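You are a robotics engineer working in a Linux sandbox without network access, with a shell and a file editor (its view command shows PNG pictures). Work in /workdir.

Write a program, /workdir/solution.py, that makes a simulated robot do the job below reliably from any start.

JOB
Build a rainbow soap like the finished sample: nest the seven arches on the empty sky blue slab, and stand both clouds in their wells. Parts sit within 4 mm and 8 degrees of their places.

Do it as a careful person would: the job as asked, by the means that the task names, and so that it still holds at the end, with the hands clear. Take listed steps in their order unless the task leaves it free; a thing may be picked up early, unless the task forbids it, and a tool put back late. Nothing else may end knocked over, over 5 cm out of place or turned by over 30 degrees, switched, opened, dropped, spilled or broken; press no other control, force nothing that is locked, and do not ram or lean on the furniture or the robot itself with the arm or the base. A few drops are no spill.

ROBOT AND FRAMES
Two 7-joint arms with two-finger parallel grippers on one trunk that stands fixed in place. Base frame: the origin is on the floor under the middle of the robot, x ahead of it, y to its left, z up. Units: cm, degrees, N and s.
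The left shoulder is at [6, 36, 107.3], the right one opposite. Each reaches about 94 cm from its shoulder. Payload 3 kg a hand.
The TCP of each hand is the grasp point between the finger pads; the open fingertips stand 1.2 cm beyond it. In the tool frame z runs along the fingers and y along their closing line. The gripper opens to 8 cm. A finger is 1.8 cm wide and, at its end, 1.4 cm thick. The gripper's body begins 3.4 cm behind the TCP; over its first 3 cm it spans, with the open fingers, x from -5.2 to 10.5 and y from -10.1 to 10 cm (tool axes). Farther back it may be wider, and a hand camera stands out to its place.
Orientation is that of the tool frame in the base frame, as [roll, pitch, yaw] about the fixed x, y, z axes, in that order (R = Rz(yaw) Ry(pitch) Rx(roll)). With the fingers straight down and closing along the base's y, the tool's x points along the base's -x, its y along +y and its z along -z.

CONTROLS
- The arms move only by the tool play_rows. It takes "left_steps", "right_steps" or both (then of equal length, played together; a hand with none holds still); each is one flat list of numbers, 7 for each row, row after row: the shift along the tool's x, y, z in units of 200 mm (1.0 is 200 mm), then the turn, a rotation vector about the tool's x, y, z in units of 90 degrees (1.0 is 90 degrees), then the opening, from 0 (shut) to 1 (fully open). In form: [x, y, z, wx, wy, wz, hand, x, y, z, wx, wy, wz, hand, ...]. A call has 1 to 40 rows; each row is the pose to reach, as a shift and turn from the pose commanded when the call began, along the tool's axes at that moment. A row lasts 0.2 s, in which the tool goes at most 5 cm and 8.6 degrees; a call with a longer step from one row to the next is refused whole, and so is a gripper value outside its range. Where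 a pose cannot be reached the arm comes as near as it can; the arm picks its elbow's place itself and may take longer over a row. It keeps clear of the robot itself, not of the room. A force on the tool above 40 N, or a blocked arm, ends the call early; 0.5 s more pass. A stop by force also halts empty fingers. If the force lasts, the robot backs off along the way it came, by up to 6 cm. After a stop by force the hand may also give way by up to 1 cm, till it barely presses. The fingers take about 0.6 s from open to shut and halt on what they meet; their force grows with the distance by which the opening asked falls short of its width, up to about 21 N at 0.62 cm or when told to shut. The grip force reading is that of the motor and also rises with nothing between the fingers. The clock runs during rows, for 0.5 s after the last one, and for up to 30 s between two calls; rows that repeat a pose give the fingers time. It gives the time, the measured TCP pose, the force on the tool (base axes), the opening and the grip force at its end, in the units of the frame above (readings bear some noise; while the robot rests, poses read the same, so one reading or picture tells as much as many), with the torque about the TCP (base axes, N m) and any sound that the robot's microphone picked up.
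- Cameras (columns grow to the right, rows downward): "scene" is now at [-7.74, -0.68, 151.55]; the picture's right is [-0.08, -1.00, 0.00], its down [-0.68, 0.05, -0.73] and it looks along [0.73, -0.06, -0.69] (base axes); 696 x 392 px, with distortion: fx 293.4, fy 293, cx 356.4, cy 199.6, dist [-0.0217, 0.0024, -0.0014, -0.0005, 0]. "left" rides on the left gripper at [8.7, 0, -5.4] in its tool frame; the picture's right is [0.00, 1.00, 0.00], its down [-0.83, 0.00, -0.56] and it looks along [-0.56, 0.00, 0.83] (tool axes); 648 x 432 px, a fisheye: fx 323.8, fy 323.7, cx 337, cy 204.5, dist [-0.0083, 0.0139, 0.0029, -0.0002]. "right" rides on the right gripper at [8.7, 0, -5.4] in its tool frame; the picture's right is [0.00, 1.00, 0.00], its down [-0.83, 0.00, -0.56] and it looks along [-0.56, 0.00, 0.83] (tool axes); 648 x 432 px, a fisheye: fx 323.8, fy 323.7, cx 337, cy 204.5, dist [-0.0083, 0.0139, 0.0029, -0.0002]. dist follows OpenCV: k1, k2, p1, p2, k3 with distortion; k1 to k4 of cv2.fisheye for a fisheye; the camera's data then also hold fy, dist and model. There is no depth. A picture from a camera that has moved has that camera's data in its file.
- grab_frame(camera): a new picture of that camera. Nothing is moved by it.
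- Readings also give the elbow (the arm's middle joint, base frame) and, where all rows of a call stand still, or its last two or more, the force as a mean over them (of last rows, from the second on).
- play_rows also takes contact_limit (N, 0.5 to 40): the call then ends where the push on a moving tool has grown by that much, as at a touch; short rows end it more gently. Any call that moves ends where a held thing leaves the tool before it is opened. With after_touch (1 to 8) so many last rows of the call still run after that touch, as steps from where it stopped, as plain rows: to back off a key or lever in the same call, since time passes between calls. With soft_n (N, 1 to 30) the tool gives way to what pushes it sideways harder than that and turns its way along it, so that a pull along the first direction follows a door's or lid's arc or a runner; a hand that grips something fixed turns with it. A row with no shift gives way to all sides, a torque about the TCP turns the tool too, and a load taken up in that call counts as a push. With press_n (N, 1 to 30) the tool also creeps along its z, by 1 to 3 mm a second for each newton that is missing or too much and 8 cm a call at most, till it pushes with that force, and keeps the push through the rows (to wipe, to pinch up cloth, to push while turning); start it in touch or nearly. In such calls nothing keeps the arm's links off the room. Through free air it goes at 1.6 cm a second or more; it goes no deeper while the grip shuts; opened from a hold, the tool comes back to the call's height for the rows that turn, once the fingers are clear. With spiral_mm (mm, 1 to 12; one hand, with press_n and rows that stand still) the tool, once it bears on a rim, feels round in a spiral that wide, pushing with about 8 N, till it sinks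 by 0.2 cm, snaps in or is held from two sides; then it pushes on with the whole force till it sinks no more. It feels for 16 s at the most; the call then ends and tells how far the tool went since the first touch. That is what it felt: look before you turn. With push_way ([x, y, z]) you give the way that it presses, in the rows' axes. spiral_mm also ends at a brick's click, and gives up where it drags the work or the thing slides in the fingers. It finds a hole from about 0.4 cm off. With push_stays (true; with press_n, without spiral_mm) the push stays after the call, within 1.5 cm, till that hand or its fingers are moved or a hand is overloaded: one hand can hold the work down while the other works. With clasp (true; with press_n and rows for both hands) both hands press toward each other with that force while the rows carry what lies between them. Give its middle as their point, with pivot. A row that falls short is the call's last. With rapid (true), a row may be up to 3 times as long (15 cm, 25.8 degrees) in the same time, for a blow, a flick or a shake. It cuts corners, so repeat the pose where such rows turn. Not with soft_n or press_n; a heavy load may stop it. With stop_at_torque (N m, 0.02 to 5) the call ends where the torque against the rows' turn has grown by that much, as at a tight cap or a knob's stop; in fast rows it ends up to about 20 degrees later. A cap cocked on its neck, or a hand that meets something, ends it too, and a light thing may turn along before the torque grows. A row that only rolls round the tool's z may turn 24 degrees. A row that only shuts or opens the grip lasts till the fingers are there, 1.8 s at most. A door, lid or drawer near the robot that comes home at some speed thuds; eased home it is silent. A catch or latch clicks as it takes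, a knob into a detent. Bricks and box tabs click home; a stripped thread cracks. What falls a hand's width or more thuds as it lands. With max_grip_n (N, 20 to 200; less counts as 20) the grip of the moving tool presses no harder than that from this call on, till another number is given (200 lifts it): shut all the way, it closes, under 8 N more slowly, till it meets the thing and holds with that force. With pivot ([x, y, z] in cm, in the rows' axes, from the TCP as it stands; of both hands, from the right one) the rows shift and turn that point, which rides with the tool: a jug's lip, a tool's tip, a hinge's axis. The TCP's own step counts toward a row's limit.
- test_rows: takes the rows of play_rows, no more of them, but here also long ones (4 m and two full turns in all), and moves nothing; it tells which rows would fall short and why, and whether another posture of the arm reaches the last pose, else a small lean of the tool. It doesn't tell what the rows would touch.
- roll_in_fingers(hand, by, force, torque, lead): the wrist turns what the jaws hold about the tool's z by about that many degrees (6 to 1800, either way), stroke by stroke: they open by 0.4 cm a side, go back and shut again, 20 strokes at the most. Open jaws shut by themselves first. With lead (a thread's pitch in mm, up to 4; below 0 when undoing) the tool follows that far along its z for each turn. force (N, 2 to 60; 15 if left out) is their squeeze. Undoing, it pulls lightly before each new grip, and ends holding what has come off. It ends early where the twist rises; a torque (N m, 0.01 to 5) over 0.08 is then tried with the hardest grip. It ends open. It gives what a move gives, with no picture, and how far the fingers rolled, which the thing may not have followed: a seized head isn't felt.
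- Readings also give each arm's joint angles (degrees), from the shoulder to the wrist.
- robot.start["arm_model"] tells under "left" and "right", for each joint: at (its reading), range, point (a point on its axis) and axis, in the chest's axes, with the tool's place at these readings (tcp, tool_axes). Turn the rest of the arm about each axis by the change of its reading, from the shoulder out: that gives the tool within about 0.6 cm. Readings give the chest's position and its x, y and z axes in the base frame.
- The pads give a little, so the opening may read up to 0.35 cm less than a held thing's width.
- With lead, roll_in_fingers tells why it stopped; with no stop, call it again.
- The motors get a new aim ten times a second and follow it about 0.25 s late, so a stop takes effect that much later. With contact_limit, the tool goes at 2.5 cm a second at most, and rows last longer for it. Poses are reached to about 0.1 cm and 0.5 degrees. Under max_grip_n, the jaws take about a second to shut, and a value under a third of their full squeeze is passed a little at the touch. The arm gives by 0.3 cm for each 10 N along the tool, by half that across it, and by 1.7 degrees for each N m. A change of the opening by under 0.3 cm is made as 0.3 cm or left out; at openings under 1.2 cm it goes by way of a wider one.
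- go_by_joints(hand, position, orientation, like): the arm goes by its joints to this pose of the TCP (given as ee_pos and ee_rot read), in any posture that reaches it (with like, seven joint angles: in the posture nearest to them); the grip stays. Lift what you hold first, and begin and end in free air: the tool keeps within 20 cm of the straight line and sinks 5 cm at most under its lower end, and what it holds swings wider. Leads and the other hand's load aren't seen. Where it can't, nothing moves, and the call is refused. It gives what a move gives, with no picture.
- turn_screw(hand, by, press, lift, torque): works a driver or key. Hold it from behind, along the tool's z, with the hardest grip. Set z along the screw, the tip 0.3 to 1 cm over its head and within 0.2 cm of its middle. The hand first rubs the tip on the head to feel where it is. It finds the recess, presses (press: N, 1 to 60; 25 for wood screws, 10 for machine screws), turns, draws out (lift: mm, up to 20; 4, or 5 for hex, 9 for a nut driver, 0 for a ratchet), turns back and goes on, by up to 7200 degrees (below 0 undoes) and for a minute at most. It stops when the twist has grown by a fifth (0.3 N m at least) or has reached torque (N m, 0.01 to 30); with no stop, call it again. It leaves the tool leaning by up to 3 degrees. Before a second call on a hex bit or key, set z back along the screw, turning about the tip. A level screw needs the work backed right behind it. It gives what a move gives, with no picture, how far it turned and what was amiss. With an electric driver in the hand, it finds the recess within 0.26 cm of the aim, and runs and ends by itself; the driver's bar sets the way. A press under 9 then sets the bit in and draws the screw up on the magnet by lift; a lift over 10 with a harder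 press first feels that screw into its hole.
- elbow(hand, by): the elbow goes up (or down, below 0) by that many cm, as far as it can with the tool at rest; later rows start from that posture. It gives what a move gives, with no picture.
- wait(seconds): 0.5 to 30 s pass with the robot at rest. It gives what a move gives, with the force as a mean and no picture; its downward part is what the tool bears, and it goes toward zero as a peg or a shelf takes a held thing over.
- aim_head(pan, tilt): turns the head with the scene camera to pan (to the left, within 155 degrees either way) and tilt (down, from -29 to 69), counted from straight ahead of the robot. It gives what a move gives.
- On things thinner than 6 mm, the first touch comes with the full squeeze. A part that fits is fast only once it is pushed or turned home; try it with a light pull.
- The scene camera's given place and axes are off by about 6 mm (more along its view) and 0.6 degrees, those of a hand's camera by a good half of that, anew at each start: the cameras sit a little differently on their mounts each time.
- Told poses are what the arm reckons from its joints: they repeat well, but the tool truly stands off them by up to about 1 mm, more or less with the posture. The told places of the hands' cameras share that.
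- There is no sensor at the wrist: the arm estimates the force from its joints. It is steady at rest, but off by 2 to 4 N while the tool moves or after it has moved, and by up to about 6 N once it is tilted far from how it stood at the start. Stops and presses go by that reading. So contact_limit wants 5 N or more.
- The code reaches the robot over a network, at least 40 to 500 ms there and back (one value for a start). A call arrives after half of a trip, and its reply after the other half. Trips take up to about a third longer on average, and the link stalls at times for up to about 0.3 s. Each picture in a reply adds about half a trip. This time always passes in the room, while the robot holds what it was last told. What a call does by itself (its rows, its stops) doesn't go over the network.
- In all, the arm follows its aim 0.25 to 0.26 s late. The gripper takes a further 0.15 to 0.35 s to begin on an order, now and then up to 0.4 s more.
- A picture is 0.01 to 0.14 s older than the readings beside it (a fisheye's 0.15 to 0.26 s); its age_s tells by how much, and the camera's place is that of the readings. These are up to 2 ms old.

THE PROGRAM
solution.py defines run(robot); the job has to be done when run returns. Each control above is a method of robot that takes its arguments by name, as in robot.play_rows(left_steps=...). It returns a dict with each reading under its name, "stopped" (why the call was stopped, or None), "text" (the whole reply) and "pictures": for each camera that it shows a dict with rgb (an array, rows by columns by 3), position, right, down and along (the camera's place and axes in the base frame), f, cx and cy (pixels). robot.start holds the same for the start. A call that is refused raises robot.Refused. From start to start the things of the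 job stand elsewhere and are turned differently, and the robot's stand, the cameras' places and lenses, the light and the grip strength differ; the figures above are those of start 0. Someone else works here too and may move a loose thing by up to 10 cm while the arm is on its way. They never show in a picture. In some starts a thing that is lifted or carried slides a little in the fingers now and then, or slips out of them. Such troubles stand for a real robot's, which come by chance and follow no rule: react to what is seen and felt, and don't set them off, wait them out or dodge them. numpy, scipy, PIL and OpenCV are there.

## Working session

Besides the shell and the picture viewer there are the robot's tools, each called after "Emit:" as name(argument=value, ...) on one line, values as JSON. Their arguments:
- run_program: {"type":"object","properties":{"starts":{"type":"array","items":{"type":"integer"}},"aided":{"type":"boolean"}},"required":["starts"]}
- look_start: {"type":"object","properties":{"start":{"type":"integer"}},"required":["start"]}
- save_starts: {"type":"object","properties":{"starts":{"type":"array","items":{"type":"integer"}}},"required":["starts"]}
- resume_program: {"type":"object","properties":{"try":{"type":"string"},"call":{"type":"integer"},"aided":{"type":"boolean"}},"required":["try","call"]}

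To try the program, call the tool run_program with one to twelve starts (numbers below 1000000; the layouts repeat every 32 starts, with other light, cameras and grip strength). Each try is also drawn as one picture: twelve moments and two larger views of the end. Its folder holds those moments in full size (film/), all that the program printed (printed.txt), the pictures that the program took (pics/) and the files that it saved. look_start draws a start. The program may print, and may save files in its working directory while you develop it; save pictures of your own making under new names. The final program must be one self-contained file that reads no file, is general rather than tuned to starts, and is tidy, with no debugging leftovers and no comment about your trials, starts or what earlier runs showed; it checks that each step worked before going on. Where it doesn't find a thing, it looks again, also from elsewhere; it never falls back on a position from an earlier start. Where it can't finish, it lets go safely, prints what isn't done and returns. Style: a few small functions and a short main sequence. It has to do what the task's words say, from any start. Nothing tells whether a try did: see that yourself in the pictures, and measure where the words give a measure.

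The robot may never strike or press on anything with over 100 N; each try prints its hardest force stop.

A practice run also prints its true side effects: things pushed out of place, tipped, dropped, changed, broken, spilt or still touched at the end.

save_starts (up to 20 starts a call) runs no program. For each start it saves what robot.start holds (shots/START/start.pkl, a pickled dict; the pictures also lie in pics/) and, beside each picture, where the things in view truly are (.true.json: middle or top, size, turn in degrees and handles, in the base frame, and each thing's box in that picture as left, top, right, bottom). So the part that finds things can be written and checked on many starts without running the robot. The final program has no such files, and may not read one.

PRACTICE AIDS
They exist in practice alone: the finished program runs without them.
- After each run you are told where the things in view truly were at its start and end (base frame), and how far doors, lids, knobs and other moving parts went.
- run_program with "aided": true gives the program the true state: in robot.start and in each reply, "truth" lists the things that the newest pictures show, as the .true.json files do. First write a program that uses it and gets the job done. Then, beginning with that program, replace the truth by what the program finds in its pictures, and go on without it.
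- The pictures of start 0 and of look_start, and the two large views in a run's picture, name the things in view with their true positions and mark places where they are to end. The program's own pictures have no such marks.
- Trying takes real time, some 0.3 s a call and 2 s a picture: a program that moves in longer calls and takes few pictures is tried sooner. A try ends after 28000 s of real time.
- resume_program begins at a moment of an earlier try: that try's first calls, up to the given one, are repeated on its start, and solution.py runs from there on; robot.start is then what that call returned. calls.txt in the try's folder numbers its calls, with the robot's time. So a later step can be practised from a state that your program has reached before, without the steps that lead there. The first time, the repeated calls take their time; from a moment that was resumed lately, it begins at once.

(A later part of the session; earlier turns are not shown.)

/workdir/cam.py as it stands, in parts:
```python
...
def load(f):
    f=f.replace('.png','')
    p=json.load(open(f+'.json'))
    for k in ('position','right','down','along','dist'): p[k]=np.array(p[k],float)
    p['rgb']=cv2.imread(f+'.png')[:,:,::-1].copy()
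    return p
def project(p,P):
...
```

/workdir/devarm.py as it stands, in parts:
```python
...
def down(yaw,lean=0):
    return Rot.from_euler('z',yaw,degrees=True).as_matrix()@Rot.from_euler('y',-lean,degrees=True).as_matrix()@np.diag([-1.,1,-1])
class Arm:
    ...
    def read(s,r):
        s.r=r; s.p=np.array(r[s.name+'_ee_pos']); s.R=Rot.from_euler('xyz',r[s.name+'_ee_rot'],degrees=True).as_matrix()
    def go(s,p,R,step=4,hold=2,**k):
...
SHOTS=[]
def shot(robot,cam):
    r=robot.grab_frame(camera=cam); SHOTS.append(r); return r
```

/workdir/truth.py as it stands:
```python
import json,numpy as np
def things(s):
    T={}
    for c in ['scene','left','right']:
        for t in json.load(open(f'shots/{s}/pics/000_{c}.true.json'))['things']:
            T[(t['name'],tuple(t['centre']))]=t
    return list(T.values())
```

```bash
cd /workdir; cat > mp.py <<'E'
import pickle,sys,cv2,numpy as np
S=pickle.load(open(sys.argv[1]+'/shots.pkl','rb')); cols=int(sys.argv[2]); sc=float(sys.argv[3])
idx=eval(sys.argv[4]); ims=[]
for i in idx:
    p=list(S[i]['pictures'].values())[0]
    im=cv2.resize(p['rgb'][:,:,::-1].copy(),None,fx=sc,fy=sc,interpolation=cv2.INTER_AREA if sc<1 else cv2.INTER_CUBIC)
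    cv2.putText(im,f"{i} {S[i].get('tag','')}",(5,15),0,0.5,(255,255,255),1); ims.append(im)
while len(ims)%cols: ims.append(ims[0]*0)
cv2.imwrite('v/a.png',np.vstack([np.hstack(ims[i:i+cols]) for i in range(0,len(ims),cols)]))
E
python3 mp.py runs/006_start2 4 0.72 "range(0,16)"; head -40 runs/006_start2/printed.txt | cut -c1-200; grep -E "grip|stopped" runs/006_start2/printed.txt | cut -c1-150
```

```text
left go [ 50.  38. 108.] err [-0.05  0.03  0.  ] [-0.  -0.1  0. ] None F [-1.3, -0.6, 0.3] []
right go [ 79.3 -10.3  90. ] err [-0.03  0.05  0.  ] [ 0.1 -0.  -0. ] None F [0.1, -1.3, -1.1] []
right go [ 79.3 -10.3  82. ] err [ 0.04 -0.03  0.02] [ 0.1 -0.  -0. ] None F [-0.4, -1.8, -1.5] []
right go [ 79.3 -10.3  82. ] err [ 0.   -0.03 -0.01] [-0.06 -0.08 -0.2 ] None F [-1.3, 0.3, -1.7] []
right go [ 79.3 -10.3  82. ] err [-0.03  0.04 -0.01] [-0.02  0.1   0.1 ] None F [0.2, -1.2, -1.4] []
right go [ 79.3 -10.3  82. ] err [ 0.01 -0.07 -0.03] [-0.19 -0.12  0.2 ] None F [0.0, -0.3, -0.4] []
right go [ 79.3 -10.3  90. ] err [0.02 0.05 0.1 ] [ 0.  -0.  -0.1] None F [-0.6, 0.4, -2.2] []
right go [ 81.2 -26.3  87. ] err [-0.01 -0.07 -0.11] [0.17 0.15 0.1 ] None F [-1.3, 0.1, -1.6] []
right go [ 81.2  -26.3   80.05] err [-0.02  0.02 -0.04] [-0.17 -0.15  0.  ] None F [1.6, -1.6, -1.1] []
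right go [ 81.2  -26.3   78.05] err [0.   0.03 0.06] [-0.17 -0.15  0.  ] None F [0.0, -0.5, -0.7] []
right grip 0 3.38 19.4 23.4
right go [ 81.2  -26.3   86.05] err [0.   0.01 0.01] [-0.  -0.  -0.1] None F [-0.4, -1.4, -2.2] []
right go [ 80.2781476  -10.09208831  86.45      ] err [-0.09  0.04 -0.01] [ 0.02 -0.1  -0.1 ] None F [-0.5, 0.3, -0.9] []
right go [ 80.2781476  -10.09208831  80.25      ] err [ 0.08 -0.04  0.04] [ 0.02 -0.1   0.3 ] None F [-2.1, -0.4, -1.2] []
right go [ 80.2781476  -10.09208831  79.5       ] err [ 0.01 -0.01  0.39] [ 0.02 -0.1  -0.2 ] stopped in row 4 (right hand): the force on the tool changed by as much as was asked; the commanded pose n
right grip 4.2 4.18 0.0 32.4
right go [ 80.2781476  -10.09208831  83.45      ] err [ 0.   -0.05 -0.05] [ 0.02 -0.1  -0.2 ] None F [0.0, -0.3, -2.2] []
right go [ 80.2781476  -10.09208831  88.        ] err [0.05 0.   0.03] [-0.   0.   0.3] None F [1.6, -1.7, -2.4] []
right go [71.9  1.4 87. ] err [-0.05  0.11 -0.02] [-0.01  0.2   0.2 ] None F [1.3, -0.9, -1.2] []
right go [71.9   1.4  80.71] err [ 0.08 -0.1  -0.  ] [ 0.11 -0.19 -0.4 ] None F [-0.7, -1.2, 0.2] []
right go [71.9   1.4  78.71] err [-0.03 -0.02  0.01] [ 0.11 -0.09  0.2 ] None F [-0.5, -0.1, -0.9] []
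right grip 0 3.37 19.7 42.3
right go [71.9   1.4  86.71] err [0.04 0.03 0.02] [-0.41  0.07  0.2 ] None F [-0.6, -1.2, -2.7] []
right go [ 80.2781476  -10.09208831  87.11      ] err [-0.07 -0.02 -0.05] [ 0.  -0.  -0.2] None F [-0.6, 0.5, -1.2] []
right go [ 80.2781476  -10.09208831  80.91      ] err [-0.01  0.02 -0.04] [ 0.  -0.  -0.3] None F [0.1, -0.9, -0.3] []
right go [ 80.2781476  -10.09208831  80.16      ] err [0.01 0.04 0.33] [ 0.  -0.   0.2] stopped in row 5 (right hand): the force on the tool changed by as much as was asked; the commanded pose now lie
right grip 4.2 4.18 0.1 51.1
right go [ 80.2781476  -10.09208831  84.11      ] err [-0.07  0.   -0.03] [ 0.  -0.   0.2] None F [1.5, 0.4, -2.1] []
right go [ 80.2781476  -10.09208831  88.        ] err [ 0.06 -0.03  0.08] [ 0.  -0.  -0.3] None F [0.0, -1.3, -2.1] []
right go [ 72.9 -26.8  87. ] err [-0.04  0.03 -0.05] [ 0.15 -0.16  0.1 ] None F [1.7, 0.6, 0.5] []
right go [ 72.9  -26.8   81.37] err [0.1  0.   0.02] [-0.32  0.01 -0.  ] None F [1.2, -1.3, -1.3] []
right go [ 72.9  -26.8   79.37] err [-0.05 -0.06 -0.07] [ 0.15 -0.16  0.1 ] None F [1.6, -0.1, -1.1] []
right grip 0 3.37 19.3 61.6
right go [ 72.9  -26.8   87.37] err [0.03 0.06 0.02] [-0.08  0.35  0.  ] None F [0.2, -1.2, -2.3] []
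right go [ 80.2781476  -10.09208831  87.77      ] err [0.06 0.03 0.02] [-0.12  0.08  0.1 ] None F [-0.6, -1.3, 0.1] []
right go [ 80.2781476  -10.09208831  81.57      ] err [ 0.   -0.05  0.03] [ 0.2  -0.47  0.1 ] None F [0.5, -0.7, -1.0] []
right go [ 80.2781476  -10.09208831  80.82      ] err [ 0.02 -0.03  0.25] [-0.12  0.08 -0.5 ] None F [-2.1, -0.4, 3.2] []
right grip 4.2 4.18 0.1 72.2
right go [ 80.2781476  -10.09208831  84.77      ] err [ 0.    0.03 -0.25] [-0.14  0.17 -0.  ] None F [-1.1, -1.1, -1.6] []
right go [ 80.2781476  -10.09208831  88.        ] err [-0.07 -0.04  0.02] [ 0.41 -0.01 -0.  ] None F [0.9, -1.3, -0.8] []
right grip 0 3.38 19.4 23.4
right go [ 80.2781476  -10.09208831  79.5       ] err [ 0.01 -0.01  0.39] [ 0.02 -0.1  -0.2 ] stopped in row 4 (right hand): the force on the tool cha
right grip 4.2 4.18 0.0 32.4
right grip 0 3.37 19.7 42.3
right go [ 80.2781476  -10.09208831  80.16      ] err [0.01 0.04 0.33] [ 0.  -0.   0.2] stopped in row 5 (right hand): the force on the tool changed b
right grip 4.2 4.18 0.1 51.1
right grip 0 3.37 19.3 61.6
right grip 4.2 4.18 0.1 72.2
right grip 0 3.35 19.0 81.6
right go [ 80.2781476  -10.09208831  81.48      ] err [-0.01  0.16  0.33] [-0.04 -0.31  0.  ] stopped in row 5 (right hand): the force on the tool cha
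right grip 4.2 4.25 0.1 90.9
right grip 0 3.35 19.0 101.2
right go [ 80.2781476  -10.09208831  82.14      ] err [0.02 0.06 0.31] [-0.3   0.45 -0.  ] stopped in row 4 (right hand): the force on the tool change
right grip 4.2 4.25 0.0 110.5
right grip 0 3.37 19.1 120.3
right grip 4.2 4.16 0.0 129.7
right grip 0 3.35 19.9 139.8
right go [ 80.2781476  -10.09208831  83.46      ] err [-0.01  0.07  0.13] [-0.12  0.08  0.2 ] stopped in row 5 (right hand): the force on the tool cha
right grip 4.2 4.25 0.1 149.5
right grip 0 3.92 18.5 161.4
right grip 4.8 4.82 0.1 171.0
right grip 0 3.91 18.6 180.7
right go [ 77.79141756 -14.50555336  79.45      ] err [-0.01 -0.    0.63] [-0.17 -0.14 -0.13] stopped in row 4 (right hand): the force on the tool cha
right grip 4.8 4.82 0.0 189.5
right grip 8 7.99 0.0 193.9
```

View /workdir/v/a.png

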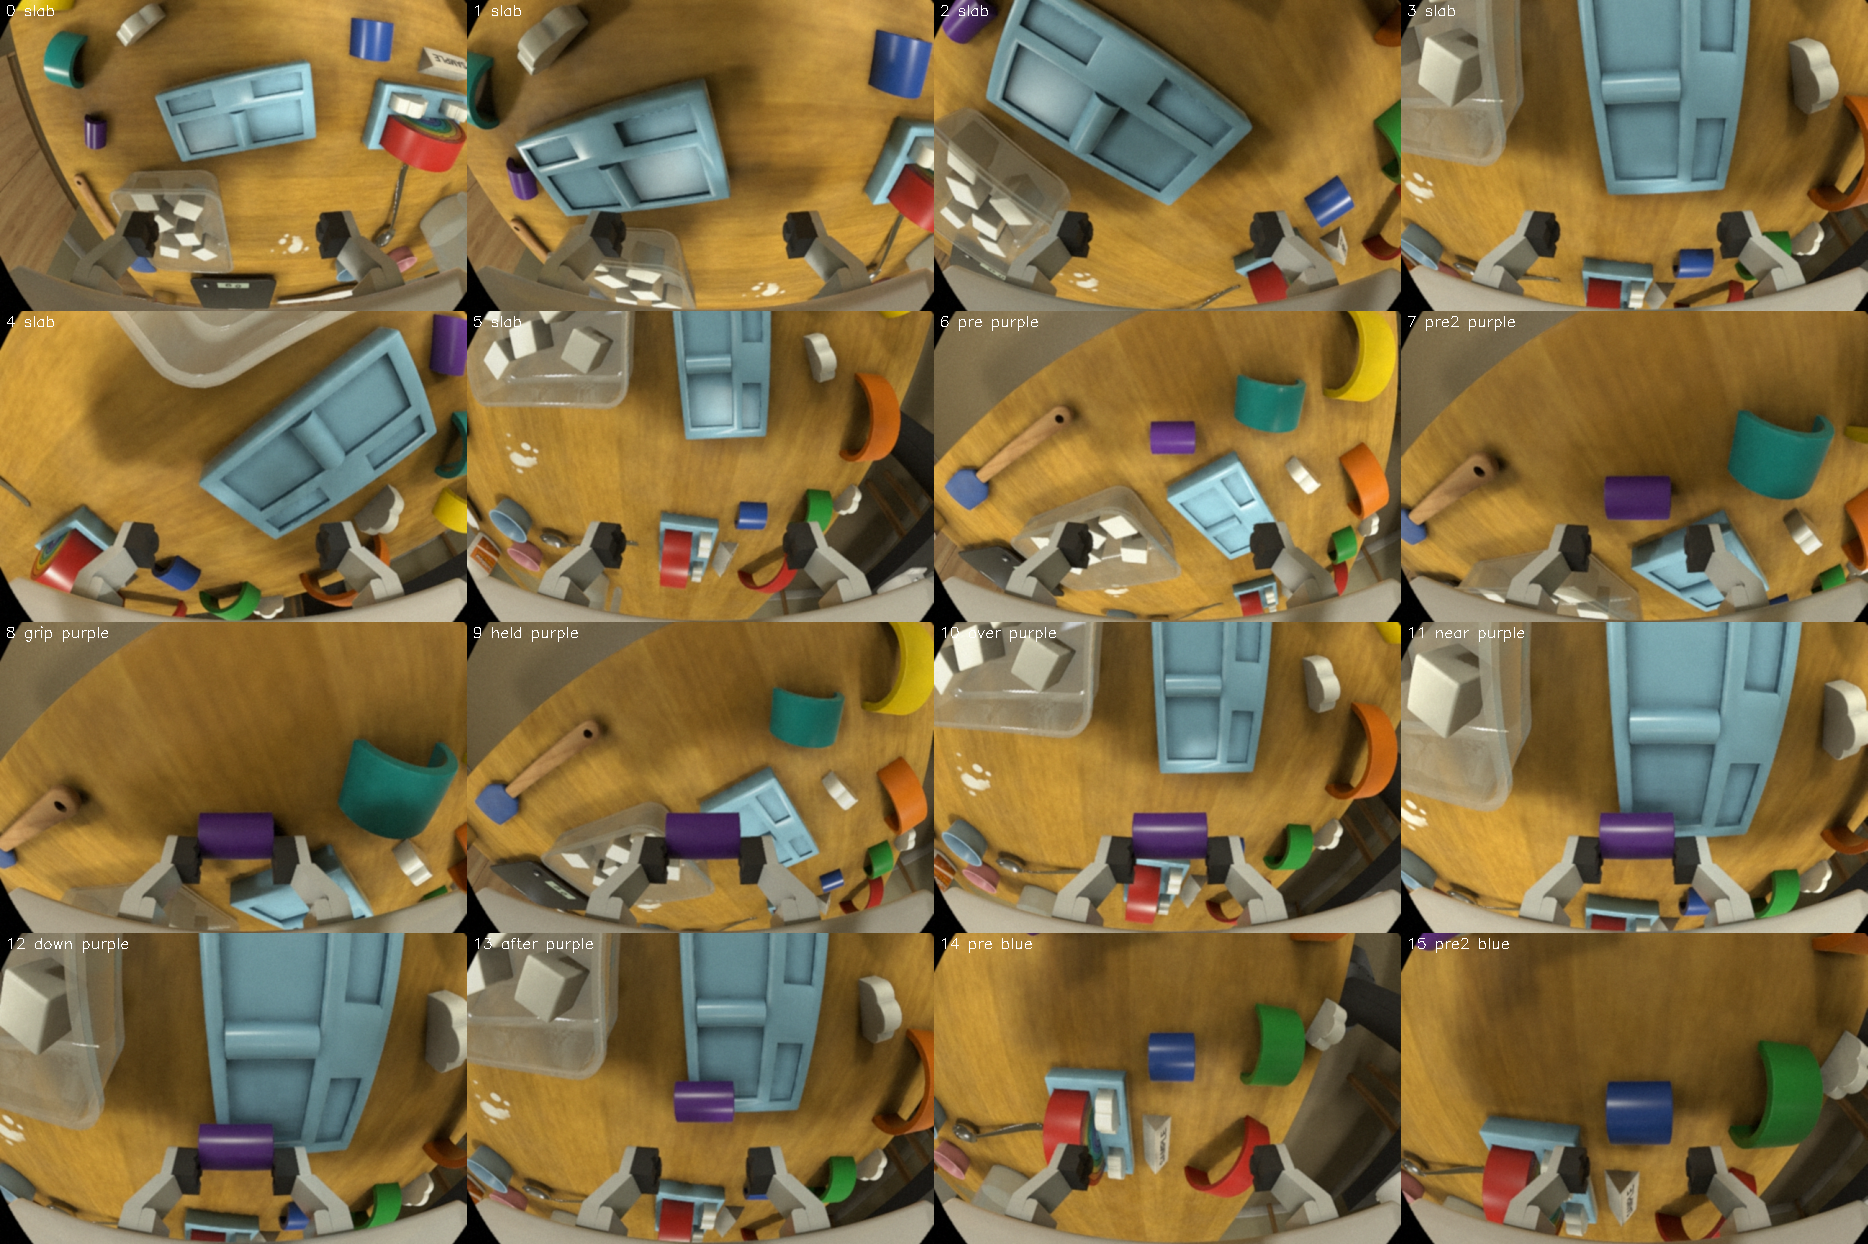

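```bash
cd /workdir; python3 mp.py runs/006_start2 4 0.72 "[38,39,41,43,54,55,57,59,62,63,65,67,70,71,75,78]"
```

```text
(no output)
```

View /workdir/v/a.png

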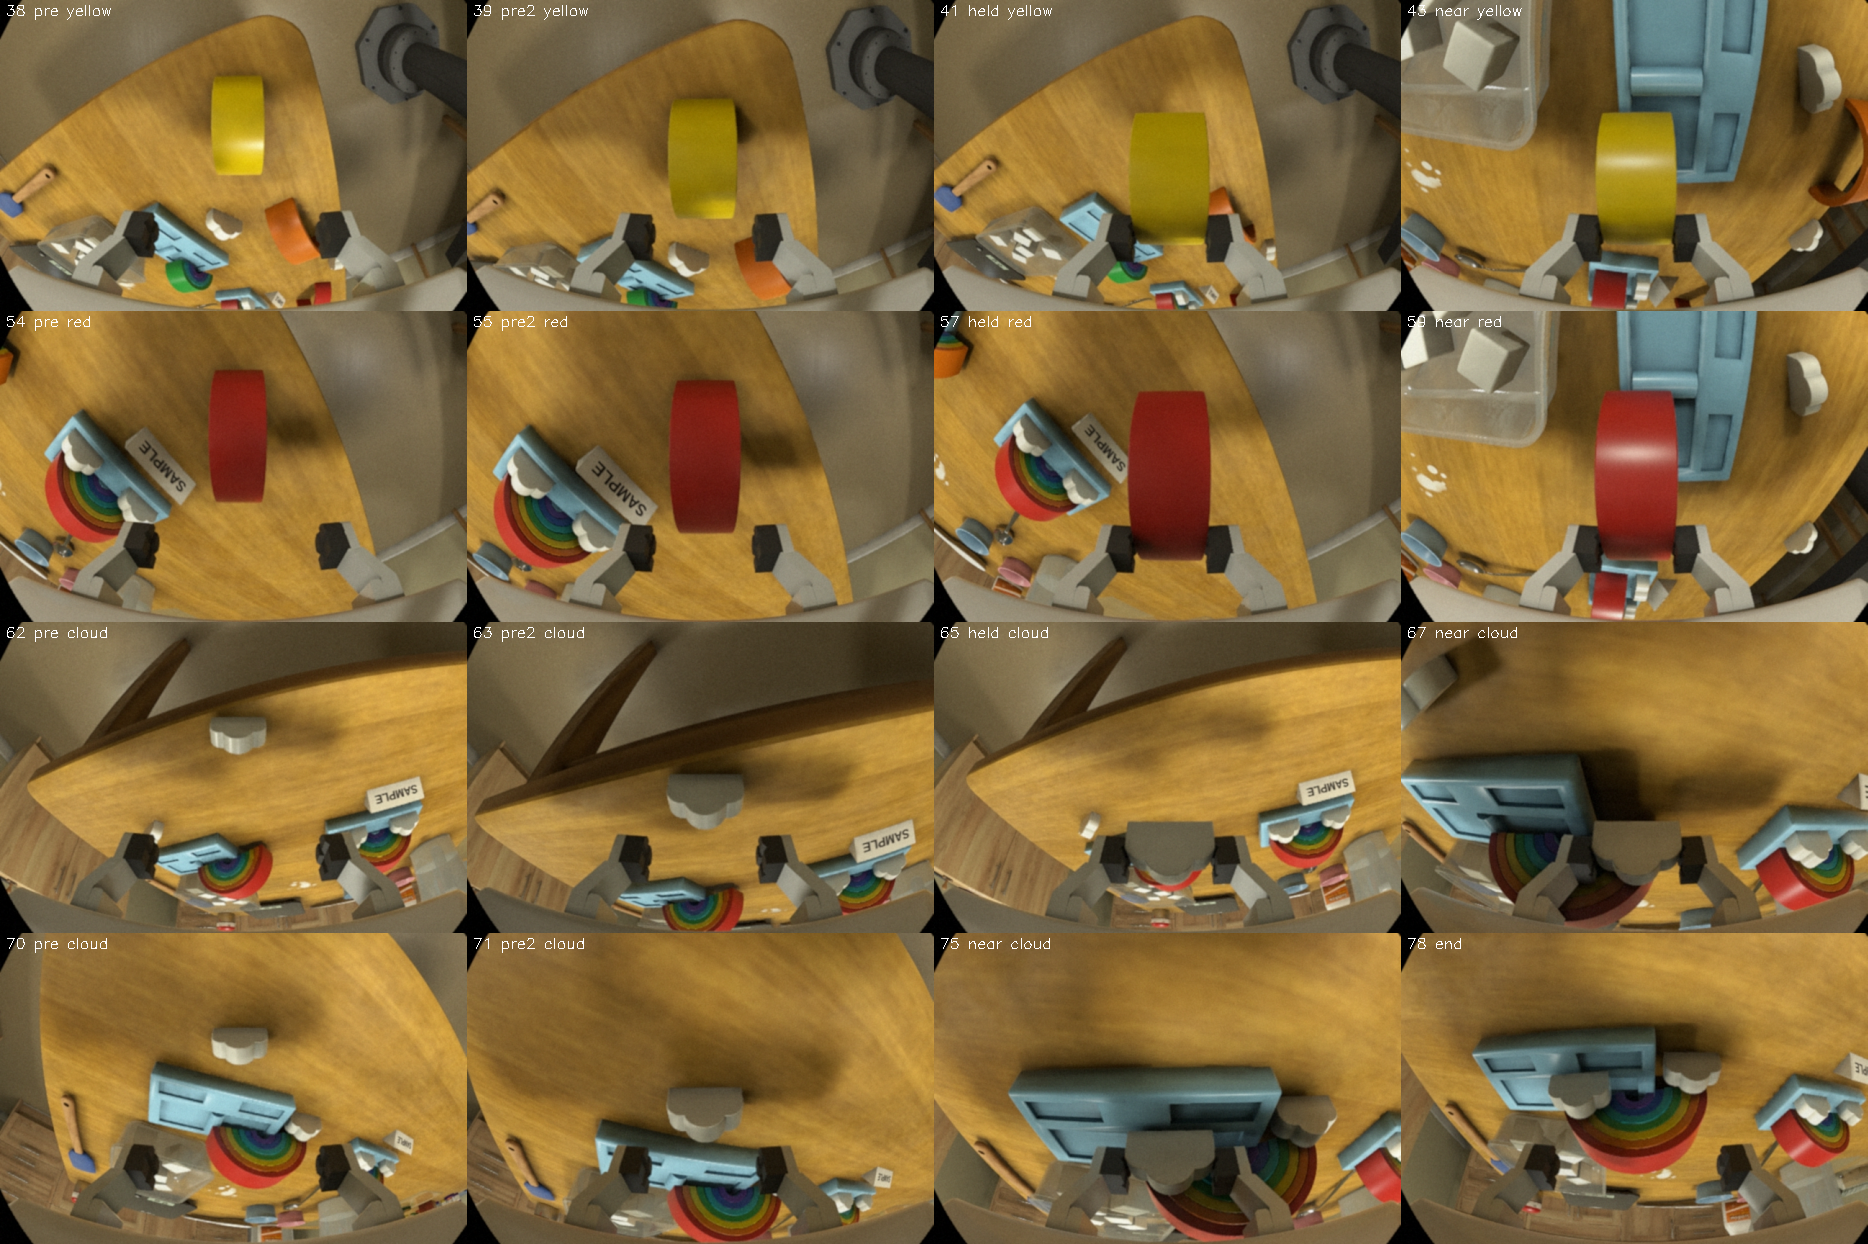

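```bash
cd /workdir; cat devarm.py > solution.py; cat >> solution.py <<'E'
def ax(yaw):
    a=np.radians(yaw); return np.array([np.cos(a),np.sin(a),0]),np.array([-np.sin(a),np.cos(a),0])
Z=np.array([0,0,1.])
def run(robot):
    L,R=Arm(robot,'left'),Arm(robot,'right')
    def snap(tag):
        r=shot(robot,'right'); r['tag']=tag; r['read']={k:v for k,v in R.r.items() if k!='pictures'}
        slab=[t for t in r['truth'] if 'slab' in t['name']]
        print(tag,slab[:1] and (slab[0]['centre'],slab[0]['yaw']))
        return slab and slab[0]
    L.go([50,38,108],down(0))
    slab=[t for t in robot.start['truth'] if 'slab' in t['name']][0]
    S=np.array(slab['centre'][:2]+[76.]); u,v=ax(slab['yaw'])
    R.go(S+14*Z-4*v,down(20,10)); snap('slab')
    R.go(S+7*Z-2*v,down(20,10)); slab=snap('slab')
    S=np.array(slab['centre'][:2]+[76.]); u,v=ax(slab['yaw'])
    for yaw,h,ln,back in ((-20,6,10,2),(20,5,25,2),(60,6,0,2),(100,6,0,2),(100,9,-15,2),(150,6,0,4),(100,14,0,3),(50,10,0,3)):
        R.go(S+h*Z-back*v,down(yaw,ln)); slab=snap('slab')
    Rs=down(slab['yaw']+90,15)
    p=S+0.8*v+(1.4+1.39+.1)*Z
    R.g=7/8
    R.go(p+3*Z,Rs); snap('over')
    R.go(p,Rs,step=.5,contact_limit=6); snap('in')
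    R.go(p-.5*Z,Rs,step=.1,contact_limit=6); snap('touch')
    print(robot.wait(seconds=0.5)['right_ft_force'])
    R.go(p,Rs,step=.5); snap('in')
    R.go(p-7.5*v,Rs,step=.5); snap('drag')
    R.go(p-7.1*v+4*Z,Rs,step=1); snap('after')
    R.g=1
    R.go(p-7.1*v+14*Z,Rs); snap('after')
    pickle.dump(SHOTS,open('shots.pkl','wb'))
E
```

```text
(no output)
```

Emit:
run_program(starts=[5], aided=true)

```text
start 5: the program ran to its end; ended at 51 s after 36 calls; force stops 0; side effects: none; picture: runs/007_start5/film.png
truly, at the start (base frame, cm): sky blue soap slab middle [79.2, -8.5, 77.1], turned -85.0 degrees; purple soap arch middle [81.1, -20.6, 76.7], turned -106.0 degrees; blue soap arch middle [72.2, 3.3, 77.0], turned -111.0 degrees; teal soap arch middle [72.5, -25.4, 77.4], turned 127.0 degrees; green soap arch middle [63.4, 3.7, 77.7], turned -94.0 degrees; yellow soap arch middle [65.0, -26.5, 78.0], turned -98.0 degrees; orange soap arch middle [64.5, -14.6, 78.4], turned 84.0 degrees; red soap arch middle [62.5, 15.8, 78.7], turned -93.0 degrees; soap cloud middle [72.3, -18.6, 77.3], turned -14.0 degrees; soap cloud middle [65.8, -3.5, 77.3], turned 61.0 degrees; sample sign middle [69.3, 13.4, 77.1], turned -92.0 degrees; finished rainbow soap middle [80.3, 10.5, 79.4], turned -92.0 degrees; soap base cube middle [88.9, -21.0, 77.8], turned 5.0 degrees
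truly, at the end (base frame, cm): sky blue soap slab middle [72.5, -9.0, 77.1], turned -85.0 degrees; purple soap arch middle [81.1, -20.6, 76.7], turned -106.0 degrees; blue soap arch middle [72.2, 3.3, 77.0], turned -111.0 degrees; teal soap arch middle [72.5, -25.4, 77.4], turned 127.0 degrees; green soap arch middle [63.4, 3.7, 77.7], turned -94.0 degrees; yellow soap arch middle [65.0, -26.5, 78.0], turned -98.0 degrees; orange soap arch middle [64.5, -14.6, 78.4], turned 84.0 degrees; red soap arch middle [62.5, 15.8, 78.7], turned -93.0 degrees; soap cloud middle [72.3, -18.6, 77.3], turned -14.0 degrees; soap cloud middle [65.8, -3.5, 77.3], turned 61.0 degrees; soap base cube middle [90.0, -16.1, 77.8], turned -28.0 degrees; soap base cube middle [88.9, -21.0, 77.8], turned 5.0 degrees; finished rainbow soap middle [80.3, 10.5, 79.4], turned -92.0 degrees; soap base cube middle [92.9, -20.3, 77.8], turned 33.0 degrees; sample sign middle [69.3, 13.4, 77.1], turned -92.0 degrees; soap cube tub middle [94.5, -18.0, 78.2], turned 3.0 degrees
 0.1] None F [1.4, -1.1, 0.1] []
slab ([79.2, -8.5, 77.1], -85.0)
right go [77.2076106  -8.67431149 82.        ] err [0.03 0.   0.1 ] [ 0.22  0.03 -0.37] None F [0.0, -0.6, -1.5] []
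slab ([79.2, -8.5, 77.1], -85.0)
right go [77.2076106  -8.67431149 81.        ] err [0.01 0.02 0.05] [-0.19 -0.28  0.07] None F [1.2, -2.3, -1.2] []
slab ([79.2, -8.5, 77.1], -85.0)
right go [77.2076106  -8.67431149 82.        ] err [-0.05 -0.04 -0.09] [-0.02  0.36 -0.  ] None F [0.0, -1.7, -0.9] []
slab ([79.2, -8.5, 77.1], -85.0)
right go [77.2076106  -8.67431149 82.        ] err [0.02 0.06 0.03] [ 0.04 -0.2   0.3 ] None F [0.4, -0.8, -0.4] []
slab ([79.2, -8.5, 77.1], -85.0)
right go [77.2076106  -8.67431149 85.        ] err [ 0.04 -0.06 -0.03] [ 0.02 -0.1  -0.37] None F [-0.2, -1.8, -0.9] []
slab ([79.2, -8.5, 77.1], -85.0)
right go [75.21522121 -8.84862297 82.        ] err [ 0.01 -0.    0.  ] [-0.14 -0.04  0.2 ] None F [0.9, -0.7, 0.6] []
slab ([79.2, -8.5, 77.1], -85.0)
right go [76.21141591 -8.76146723 90.        ] err [0.01 0.02 0.03] [-0.03  0.2  -0.2 ] None F [1.1, -0.9, 0.0] []
slab ([79.2, -8.5, 77.1], -85.0)
right go [76.21141591 -8.76146723 86.        ] err [-0.05 -0.03 -0.01] [0.14 0.01 0.2 ] None F [0.0, -1.1, 0.5] []
slab ([79.2, -8.5, 77.1], -85.0)
right go [79.99695576 -8.43027541 81.89      ] err [ 0.03 -0.01  0.01] [ 0.1  -0.09 -0.17] None F [1.1, -1.6, -0.8] []
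over ([79.2, -8.5, 77.1], -85.0)
right go [79.99695576 -8.43027541 78.89      ] err [ 0.03 -0.01 -0.04] [ 0.1  -0.09 -0.07] None F [0.6, -2.1, 0.3] []
in ([79.2, -8.5, 77.1], -85.0)
right go [79.99695576 -8.43027541 78.39      ] err [-0.08 -0.06  0.43] [ 0.1  -0.09 -0.07] stopped in row 5 (right hand): the force on the tool changed by as much as was asked; the commanded pose now lies on the row's line, as far along as the tool got F [0.4, -1.6, 1.1] []
touch ([79.2, -8.5, 77.1], -85.0)
[0.6, -1.1, -0.3]
right go [79.99695576 -8.43027541 78.89      ] err [ 0.09  0.09 -0.04] [-0.31  0.17  0.22] None F [0.1, -1.5, -0.8] []
in ([79.2, -8.5, 77.1], -85.0)
right go [72.52549552 -9.08394348 78.89      ] err [ 0.   -0.02  0.03] [-0.31  0.17  0.22] None F [1.4, -2.2, -0.6] []
drag ([72.5, -9.0, 77.1], -85.0)
right go [72.9239734  -9.04908118 82.89      ] err [-0.02 -0.08  0.01] [ 0.09  0.11 -0.17] None F [1.0, -0.2, -1.3] []
after ([72.5, -9.0, 77.1], -85.0)
right go [72.9239734  -9.04908118 92.89      ] err [-0.07  0.02 -0.02] [ 0.1  -0.09 -0.17] None F [0.8, -1.6, 1.3] []
after ([72.5, -9.0, 77.1], -85.0)
```

```bash
cd /workdir; cat devarm.py > solution.py; cat >> solution.py <<'E'
def run(robot):
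    L,R=Arm(robot,'left'),Arm(robot,'right')
    L.go([50,38,108],down(0))
    cp,cR=R.p.copy(),R.R.copy()
    def go(p,Rm,step=4,hold=2,**k):
        nonlocal cp,cR
        p=np.array(p,float)
        d=cR.T@(p-cp); w=Rot.from_matrix(cR.T@Rm).as_rotvec(degrees=True)
        n=int(max(np.linalg.norm(d)/step,np.linalg.norm(w)/8))+1
        rows=[list(d*i/n/20)+list(w*i/n/90)+[1] for i in range(1,n+1)]
        rows+= [rows[-1]]*hold
        r=robot.play_rows(right_steps=[float(x) for row in rows for x in row],**k); R.read(r)
        cp,cR=p,Rm
        rep(p,k)
    def rep(*a): print(*a,'err',((R.p-cp)*10).round(1),Rot.from_matrix(R.R@cR.T).as_rotvec(degrees=True).round(1),R.r['right_ft_force'],R.r['time'],R.r['stopped'])
    def wait(s): R.read(robot.wait(seconds=s)); rep('wait',s)
    for P in ([74,-10,92.],[80,-7.5,92.]):
        P=np.array(P); Rm=down(90); Z=np.array([0,0,1.])
        go(P,Rm); wait(.5); wait(2); go(P,Rm)
        go(P-5*Z,Rm); wait(.5); wait(2)
        for d in (.02,.04,.06,.1,.06,.02,0,-.05,0): go(P-5*Z+[d,0,0],Rm)
        for d in (.1,.2,.3,.5,.2,0): go(P-5*Z,down(90+d))
        go(P-5.6*Z,Rm,step=.2); go(P-5*Z,Rm,step=.2); go(P-5.6*Z,Rm,step=.2,contact_limit=6); go(P-5*Z,Rm,step=.6);go(P-5.6*Z,Rm,step=.05); wait(1)
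E
```

```text
(no output)
```

Emit:
run_program(starts=[5], aided=true)

```text
start 5: the program ran to its end; ended at 96 s after 57 calls; force stops 0; side effects: none; picture: runs/008_start5/film.png
truly, at the start (base frame, cm): sky blue soap slab middle [79.2, -8.5, 77.1], turned -85.0 degrees; purple soap arch middle [81.1, -20.6, 76.7], turned -106.0 degrees; blue soap arch middle [72.2, 3.3, 77.0], turned -111.0 degrees; teal soap arch middle [72.5, -25.4, 77.4], turned 127.0 degrees; green soap arch middle [63.4, 3.7, 77.7], turned -94.0 degrees; yellow soap arch middle [65.0, -26.5, 78.0], turned -98.0 degrees; orange soap arch middle [64.5, -14.6, 78.4], turned 84.0 degrees; red soap arch middle [62.5, 15.8, 78.7], turned -93.0 degrees; soap cloud middle [72.3, -18.6, 77.3], turned -14.0 degrees; soap cloud middle [65.8, -3.5, 77.3], turned 61.0 degrees; sample sign middle [69.3, 13.4, 77.1], turned -92.0 degrees; finished rainbow soap middle [80.3, 10.5, 79.4], turned -92.0 degrees; soap base cube middle [88.9, -21.0, 77.8], turned 5.0 degrees
truly, at the end (base frame, cm): sky blue soap slab middle [79.2, -8.5, 77.1], turned -85.0 degrees; purple soap arch middle [81.1, -20.6, 76.7], turned -106.0 degrees; blue soap arch middle [72.2, 3.3, 77.0], turned -111.0 degrees; teal soap arch middle [72.5, -25.4, 77.4], turned 127.0 degrees; green soap arch middle [63.4, 3.7, 77.7], turned -94.0 degrees; yellow soap arch middle [65.0, -26.5, 78.0], turned -98.0 degrees; orange soap arch middle [64.5, -14.6, 78.4], turned 84.0 degrees; red soap arch middle [62.5, 15.8, 78.7], turned -93.0 degrees; soap cloud middle [72.3, -18.6, 77.3], turned -14.0 degrees; soap cloud middle [65.8, -3.5, 77.3], turned 61.0 degrees; soap base cube middle [90.0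, -16.1, 77.8], turned -28.0 degrees; soap base cube middle [88.9, -21.0, 77.8], turned 5.0 degrees; finished rainbow soap middle [80.3, 10.5, 79.4], turned -92.0 degrees; soap cube tub middle [94.5, -18.0, 78.2], turned 3.0 degrees; soap base cube middle [92.9, -20.3, 77.8], turned 33.0 degrees; soap base cube middle [96.0, -17.2, 77.8], turned 12.0 degrees
2.5] 44.5 None
[ 74.  -10.   86.4] {} err [ 0.  -0.2  0.4] [-0.1 -0.1 -0.1] [0.8, -1.1, -1.0] 48.1 None
wait 1 err [ 0.  -0.2  0.4] [-0.1 -0.1 -0.1] [0.8, -1.1, -0.9] 49.9 None
[80.  -7.5 92. ] {} err [0.1 0.2 0.6] [-0.2  0.  -0.1] [-0.2, -0.9, -0.3] 51.7 None
wait 0.5 err [0.2 0.1 0.6] [-0.1 -0.1 -0.1] [-0.3, -0.9, -0.3] 53.0 None
wait 2 err [0.2 0.1 0.6] [-0.1 -0.1 -0.1] [-0.2, -0.8, -0.2] 55.7 None
[80.  -7.5 92. ] {} err [0.2 0.1 0.6] [-0.1 -0.1 -0.1] [-0.3, -0.7, -0.2] 57.1 None
[80.  -7.5 87. ] {} err [0.3 0.2 0.4] [-0.1  0.  -0.1] [1.5, -0.5, -1.0] 58.7 None
wait 0.5 err [0.3 0.2 0.6] [-0.1 -0.1 -0.1] [1.5, -0.6, -0.9] 60.0 None
wait 2 err [0.3 0.2 0.5] [-0.1 -0.1 -0.1] [1.5, -0.5, -0.9] 62.8 None
[80.02 -7.5  87.  ] {} err [0.1 0.2 0.5] [-0.1 -0.1 -0.1] [1.4, -0.5, -1.0] 64.1 None
[80.04 -7.5  87.  ] {} err [-0.1  0.2  0.5] [-0.1 -0.1 -0.1] [1.5, -0.6, -1.0] 65.5 None
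[80.06 -7.5  87.  ] {} err [-0.3  0.2  0.5] [-0.1 -0.1 -0.1] [1.5, -0.6, -0.9] 66.9 None
[80.1 -7.5 87. ] {} err [ 0.2 -0.1  0.1] [-0.1 -0.1 -0.1] [1.0, -0.6, -0.8] 68.3 None
[80.06 -7.5  87.  ] {} err [ 0.5 -0.1  0.1] [-0.1 -0.1 -0.1] [1.0, -0.6, -0.8] 69.6 None
[80.02 -7.5  87.  ] {} err [-0.1  0.   0.3] [-0.1 -0.1 -0.1] [1.0, -0.5, -0.7] 71.0 None
[80.  -7.5 87. ] {} err [0.1 0.  0.3] [-0.1  0.  -0.1] [1.0, -0.5, -0.6] 72.5 None
[79.95 -7.5  87.  ] {} err [0.6 0.  0.3] [-0.1 -0.1 -0.1] [1.1, -0.4, -0.6] 73.8 None
[80.  -7.5 87. ] {} err [0.1 0.  0.3] [-0.1 -0.1 -0.1] [1.1, -0.5, -0.6] 75.2 None
[80.  -7.5 87. ] {} err [0.1 0.  0.3] [-0.1 -0.1 -0.2] [1.0, -0.5, -0.5] 76.6 None
[80.  -7.5 87. ] {} err [0.1 0.  0.3] [-0.1 -0.1 -0.3] [1.0, -0.5, -0.6] 78.0 None
[80.  -7.5 87. ] {} err [0.1 0.  0.2] [-0.1 -0.1  0.1] [1.0, -0.3, -0.6] 79.3 None
[80.  -7.5 87. ] {} err [0.1 0.  0.3] [-0.1 -0.1 -0.1] [1.0, -0.2, -0.6] 80.7 None
[80.  -7.5 87. ] {} err [0.1 0.  0.2] [-0.1 -0.1  0.2] [1.0, -0.3, -0.6] 82.1 None
[80.  -7.5 87. ] {} err [0.1 0.1 0.3] [-0.1 -0.1 -0.1] [0.7, -0.4, -1.0] 83.5 None
[80.  -7.5 86.4] {} err [0.1 0.  0.5] [-0.1 -0.1 -0.1] [0.8, -0.2, -0.5] 85.3 None
[80.  -7.5 87. ] {} err [ 0.1 -0.2  0.3] [-0.1  0.  -0.1] [1.5, -0.3, -1.8] 87.1 None
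[80.  -7.5 86.4] {'contact_limit': 6} err [0.1 0.  0.3] [-0.1 -0.1 -0.1] [0.8, 0.5, -1.1] 88.9 None
[80.  -7.5 87. ] {} err [-0.1  0.3  0. ] [-0.1  0.  -0.1] [0.7, -0.2, -1.0] 90.2 None
[80.  -7.5 86.4] {} err [0.3 0.  0.9] [-0.1 -0.1 -0.1] [-0.3, 0.0, -0.9] 93.8 None
wait 1 err [0.3 0.  0.9] [-0.1 -0.1 -0.1] [-0.3, 0.1, -1.0] 95.6 None
```

```bash
cd /workdir; cat runs/008*/printed.txt
```

```text
left go [ 50.  38. 108.] err [0.   0.04 0.06] [-0.   0.  -0.1] None F [0.8, -0.1, -1.6] []
[ 74. -10.  92.] {} err [0.3 0.  0.1] [-0.1  0.  -0.1] [0.4, -0.3, 0.7] 6.0 None
wait 0.5 err [ 0.3 -0.1  0.3] [-0.1 -0.1 -0.1] [0.5, -0.3, 0.8] 7.3 None
wait 2 err [ 0.3 -0.1  0.3] [-0.1 -0.1 -0.1] [0.4, -0.4, 0.7] 10.1 None
[ 74. -10.  92.] {} err [0.2 0.  0.3] [-0.1  0.  -0.1] [0.4, -0.4, 0.6] 11.5 None
[ 74. -10.  87.] {} err [ 0.1  0.  -0.1] [-0.1  0.  -0.1] [2.0, -1.1, -0.4] 13.1 None
wait 0.5 err [ 0.  -0.1  0.1] [-0.1 -0.1 -0.1] [2.0, -1.1, -0.3] 14.3 None
wait 2 err [ 0.  -0.1  0.1] [-0.1  0.  -0.1] [1.9, -1.1, -0.3] 17.1 None
[ 74.02 -10.    87.  ] {} err [-0.2 -0.1  0. ] [-0.1  0.  -0.1] [2.1, -1.1, -0.3] 18.5 None
[ 74.04 -10.    87.  ] {} err [-0.4 -0.1  0. ] [-0.1  0.  -0.1] [2.0, -1.2, -0.2] 19.9 None
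[ 74.06 -10.    87.  ] {} err [-0.6 -0.1  0. ] [-0.1  0.  -0.1] [2.1, -1.1, -0.3] 21.3 None
[ 74.1 -10.   87. ] {} err [-0.1 -0.2  0.2] [-0.1  0.  -0.1] [1.6, -0.6, -0.5] 22.6 None
[ 74.06 -10.    87.  ] {} err [ 0.3 -0.2  0.2] [-0.1  0.  -0.1] [1.7, -0.6, -0.4] 24.0 None
[ 74.02 -10.    87.  ] {} err [-0.2  0.   0.3] [-0.1 -0.1 -0.1] [1.9, -0.6, -0.4] 25.4 None
[ 74. -10.  87.] {} err [-0.1  0.   0.3] [-0.1  0.  -0.1] [1.9, -0.6, -0.4] 26.8 None
[ 73.95 -10.    87.  ] {} err [0.4 0.  0.2] [-0.1  0.  -0.1] [1.9, -0.7, -0.4] 28.1 None
[ 74. -10.  87.] {} err [-0.1  0.   0.2] [-0.1  0.  -0.1] [1.9, -0.6, -0.4] 29.5 None
[ 74. -10.  87.] {} err [-0.1  0.   0.3] [-0.1  0.  -0.2] [1.9, -0.6, -0.5] 30.9 None
[ 74. -10.  87.] {} err [-0.1  0.   0.2] [-0.1 -0.  -0.3] [1.9, -0.6, -0.5] 32.3 None
[ 74. -10.  87.] {} err [-0.1  0.   0.2] [-0.1 -0.   0.1] [1.8, -1.0, -0.3] 33.7 None
[ 74. -10.  87.] {} err [-0.1  0.   0.3] [-0.1 -0.1 -0.1] [1.7, -1.0, -0.3] 35.0 None
[ 74. -10.  87.] {} err [-0.1  0.   0.3] [-0.1 -0.1  0.2] [1.7, -1.0, -0.2] 36.5 None
[ 74. -10.  87.] {} err [0.  0.  0.4] [-0.1 -0.1 -0.1] [1.7, -1.0, -0.4] 37.8 None
[ 74.  -10.   86.4] {} err [-0.1  0.1 -0.1] [-0.1 -0.1 -0.1] [1.3, -0.8, -0.1] 39.6 None
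[ 74. -10.  87.] {} err [ 0.  -0.1  0. ] [-0.1 -0.1 -0.1] [0.5, -0.5, -1.8] 41.4 None
[ 74.  -10.   86.4] {'contact_limit': 6} err [ 0.4 -0.2  0.7] [-0.1 -0.1 -0.1] [0.2, -0.7, -1.8] 43.2 None
[ 74. -10.  87.] {} err [ 0.2 -0.2  0.2] [-0.1 -0.1 -0.1] [0.6, -1.1, -2.5] 44.5 None
[ 74.  -10.   86.4] {} err [ 0.  -0.2  0.4] [-0.1 -0.1 -0.1] [0.8, -1.1, -1.0] 48.1 None
wait 1 err [ 0.  -0.2  0.4] [-0.1 -0.1 -0.1] [0.8, -1.1, -0.9] 49.9 None
[80.  -7.5 92. ] {} err [0.1 0.2 0.6] [-0.2  0.  -0.1] [-0.2, -0.9, -0.3] 51.7 None
wait 0.5 err [0.2 0.1 0.6] [-0.1 -0.1 -0.1] [-0.3, -0.9, -0.3] 53.0 None
wait 2 err [0.2 0.1 0.6] [-0.1 -0.1 -0.1] [-0.2, -0.8, -0.2] 55.7 None
[80.  -7.5 92. ] {} err [0.2 0.1 0.6] [-0.1 -0.1 -0.1] [-0.3, -0.7, -0.2] 57.1 None
[80.  -7.5 87. ] {} err [0.3 0.2 0.4] [-0.1  0.  -0.1] [1.5, -0.5, -1.0] 58.7 None
wait 0.5 err [0.3 0.2 0.6] [-0.1 -0.1 -0.1] [1.5, -0.6, -0.9] 60.0 None
wait 2 err [0.3 0.2 0.5] [-0.1 -0.1 -0.1] [1.5, -0.5, -0.9] 62.8 None
[80.02 -7.5  87.  ] {} err [0.1 0.2 0.5] [-0.1 -0.1 -0.1] [1.4, -0.5, -1.0] 64.1 None
[80.04 -7.5  87.  ] {} err [-0.1  0.2  0.5] [-0.1 -0.1 -0.1] [1.5, -0.6, -1.0] 65.5 None
[80.06 -7.5  87.  ] {} err [-0.3  0.2  0.5] [-0.1 -0.1 -0.1] [1.5, -0.6, -0.9] 66.9 None
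[80.1 -7.5 87. ] {} err [ 0.2 -0.1  0.1] [-0.1 -0.1 -0.1] [1.0, -0.6, -0.8] 68.3 None
[80.06 -7.5  87.  ] {} err [ 0.5 -0.1  0.1] [-0.1 -0.1 -0.1] [1.0, -0.6, -0.8] 69.6 None
[80.02 -7.5  87.  ] {} err [-0.1  0.   0.3] [-0.1 -0.1 -0.1] [1.0, -0.5, -0.7] 71.0 None
[80.  -7.5 87. ] {} err [0.1 0.  0.3] [-0.1  0.  -0.1] [1.0, -0.5, -0.6] 72.5 None
[79.95 -7.5  87.  ] {} err [0.6 0.  0.3] [-0.1 -0.1 -0.1] [1.1, -0.4, -0.6] 73.8 None
[80.  -7.5 87. ] {} err [0.1 0.  0.3] [-0.1 -0.1 -0.1] [1.1, -0.5, -0.6] 75.2 None
[80.  -7.5 87. ] {} err [0.1 0.  0.3] [-0.1 -0.1 -0.2] [1.0, -0.5, -0.5] 76.6 None
[80.  -7.5 87. ] {} err [0.1 0.  0.3] [-0.1 -0.1 -0.3] [1.0, -0.5, -0.6] 78.0 None
[80.  -7.5 87. ] {} err [0.1 0.  0.2] [-0.1 -0.1  0.1] [1.0, -0.3, -0.6] 79.3 None
[80.  -7.5 87. ] {} err [0.1 0.  0.3] [-0.1 -0.1 -0.1] [1.0, -0.2, -0.6] 80.7 None
[80.  -7.5 87. ] {} err [0.1 0.  0.2] [-0.1 -0.1  0.2] [1.0, -0.3, -0.6] 82.1 None
[80.  -7.5 87. ] {} err [0.1 0.1 0.3] [-0.1 -0.1 -0.1] [0.7, -0.4, -1.0] 83.5 None
[80.  -7.5 86.4] {} err [0.1 0.  0.5] [-0.1 -0.1 -0.1] [0.8, -0.2, -0.5] 85.3 None
[80.  -7.5 87. ] {} err [ 0.1 -0.2  0.3] [-0.1  0.  -0.1] [1.5, -0.3, -1.8] 87.1 None
[80.  -7.5 86.4] {'contact_limit': 6} err [0.1 0.  0.3] [-0.1 -0.1 -0.1] [0.8, 0.5, -1.1] 88.9 None
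[80.  -7.5 87. ] {} err [-0.1  0.3  0. ] [-0.1  0.  -0.1] [0.7, -0.2, -1.0] 90.2 None
[80.  -7.5 86.4] {} err [0.3 0.  0.9] [-0.1 -0.1 -0.1] [-0.3, 0.0, -0.9] 93.8 None
wait 1 err [0.3 0.  0.9] [-0.1 -0.1 -0.1] [-0.3, 0.1, -1.0] 95.6 None
```

```bash
cd /workdir; cat > t.py <<'E'
from cam import *
from truth import *
import collections
D=collections.defaultdict(list)
for s in range(22):
    for c in ('left','right'):
        p=load(f'shots/{s}/pics/000_{c}'); hsv=cv2.cvtColor(p['rgb'].astype(np.float32)/255,cv2.COLOR_RGB2HSV)
        T=json.load(open(f'shots/{s}/pics/000_{c}.true.json'))['things']
        for t in T:
            n=t['name']
            if not('arch' in n or 'cloud' in n or 'slab' in n): continue
            l,tp,r,b=t['box']
            if (r-l)*(b-tp)<500 or b>275: continue
            P=np.array(t['centre']); P[2]=t['foot_top_z'][1]-.4
            x,y=project(p,P).round().astype(int)
            if 3<x<644: D[n].append(np.median(hsv[y-2:y+3,x-2:x+3].reshape(-1,3),0))
            if 'slab' in n: D['table'].append(np.median(hsv[max(tp-40,0):b+10,max(l-40,0):r+40].reshape(-1,3),0))
for n,v in D.items():
    v=np.array(v); v[:,0]=(v[:,0]+30)%360-30; print(n,len(v)); print(np.percentile(v,[0,10,50,90,100],axis=0).round(2).T)
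E
python3 t.py
cat > t2.py <<'E'
import pickle,cv2,numpy as np
S=pickle.load(open('runs/006_start2/shots.pkl','rb'))
rows=[]
for i in (39,46,63,75):
    im=S[i]['pictures']['right']['rgb']; hsv=cv2.cvtColor(cv2.GaussianBlur(im,(3,3),0).astype(np.float32)/255,cv2.COLOR_RGB2HSV)
    h=cv2.applyColorMap(np.clip(hsv[...,0]*255/64,0,255).astype(np.uint8),cv2.COLORMAP_JET); s=cv2.applyColorMap((hsv[...,1]*255).astype(np.uint8),cv2.COLORMAP_JET)
    rows.append(np.hstack([im[:,:,::-1],h,s]))
cv2.imwrite('v/a.png',cv2.resize(np.vstack(rows),None,fx=.8,fy=.8,interpolation=cv2.INTER_AREA))
E
python3 t2.py
```

```text
sky blue soap slab 23
[[1.7760e+02 1.8655e+02 1.9091e+02 1.9403e+02 1.9700e+02]
 [1.7000e-01 2.3000e-01 2.7000e-01 3.3000e-01 3.6000e-01]
 [6.0000e-01 6.5000e-01 7.8000e-01 8.5000e-01 9.8000e-01]]
table 23
[[33.56 36.22 38.22 41.7  42.63]
 [ 0.59  0.6   0.64  0.69  0.73]
 [ 0.55  0.57  0.62  0.72  0.8 ]]
blue soap arch 41
[[2.1929e+02 2.2041e+02 2.2149e+02 2.2364e+02 2.2703e+02]
 [2.1000e-01 4.7000e-01 6.0000e-01 6.7000e-01 7.0000e-01]
 [3.3000e-01 4.5000e-01 5.6000e-01 7.1000e-01 8.5000e-01]]
teal soap arch 40
[[ 39.78 165.43 170.9  173.46 176.41]
 [  0.18   0.3    0.55   0.7    0.78]
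 [  0.57   0.58   0.68   0.79   0.94]]
green soap arch 43
[[111.29 115.37 120.   122.65 125.62]
 [  0.34   0.53   0.58   0.63   0.64]
 [  0.32   0.44   0.55   0.68   0.74]]
yellow soap arch 43
[[4.193e+01 4.621e+01 4.988e+01 5.364e+01 6.000e+01]
 [5.000e-02 3.200e-01 7.500e-01 8.700e-01 9.100e-01]
 [6.000e-01 7.600e-01 9.100e-01 1.000e+00 1.000e+00]]
orange soap arch 44
[[23.45 24.39 26.48 28.26 29.53]
 [ 0.4   0.64  0.8   0.86  0.88]
 [ 0.75  0.79  0.86  0.96  1.  ]]
red soap arch 32
[[4.71 5.   5.62 6.38 7.7 ]
 [0.56 0.64 0.75 0.81 0.81]
 [0.38 0.5  0.65 0.81 0.95]]
purple soap arch 25
[[ 32.14 267.51 276.19 285.88 291.92]
 [  0.34   0.42   0.49   0.54   0.59]
 [  0.4    0.46   0.54   0.63   0.68]]
soap cloud 66
[[3.364e+01 4.130e+01 5.051e+01 7.139e+01 9.000e+01]
 [6.000e-02 9.000e-02 1.300e-01 2.100e-01 4.400e-01]
 [4.300e-01 7.600e-01 8.900e-01 1.000e+00 1.000e+00]]
```

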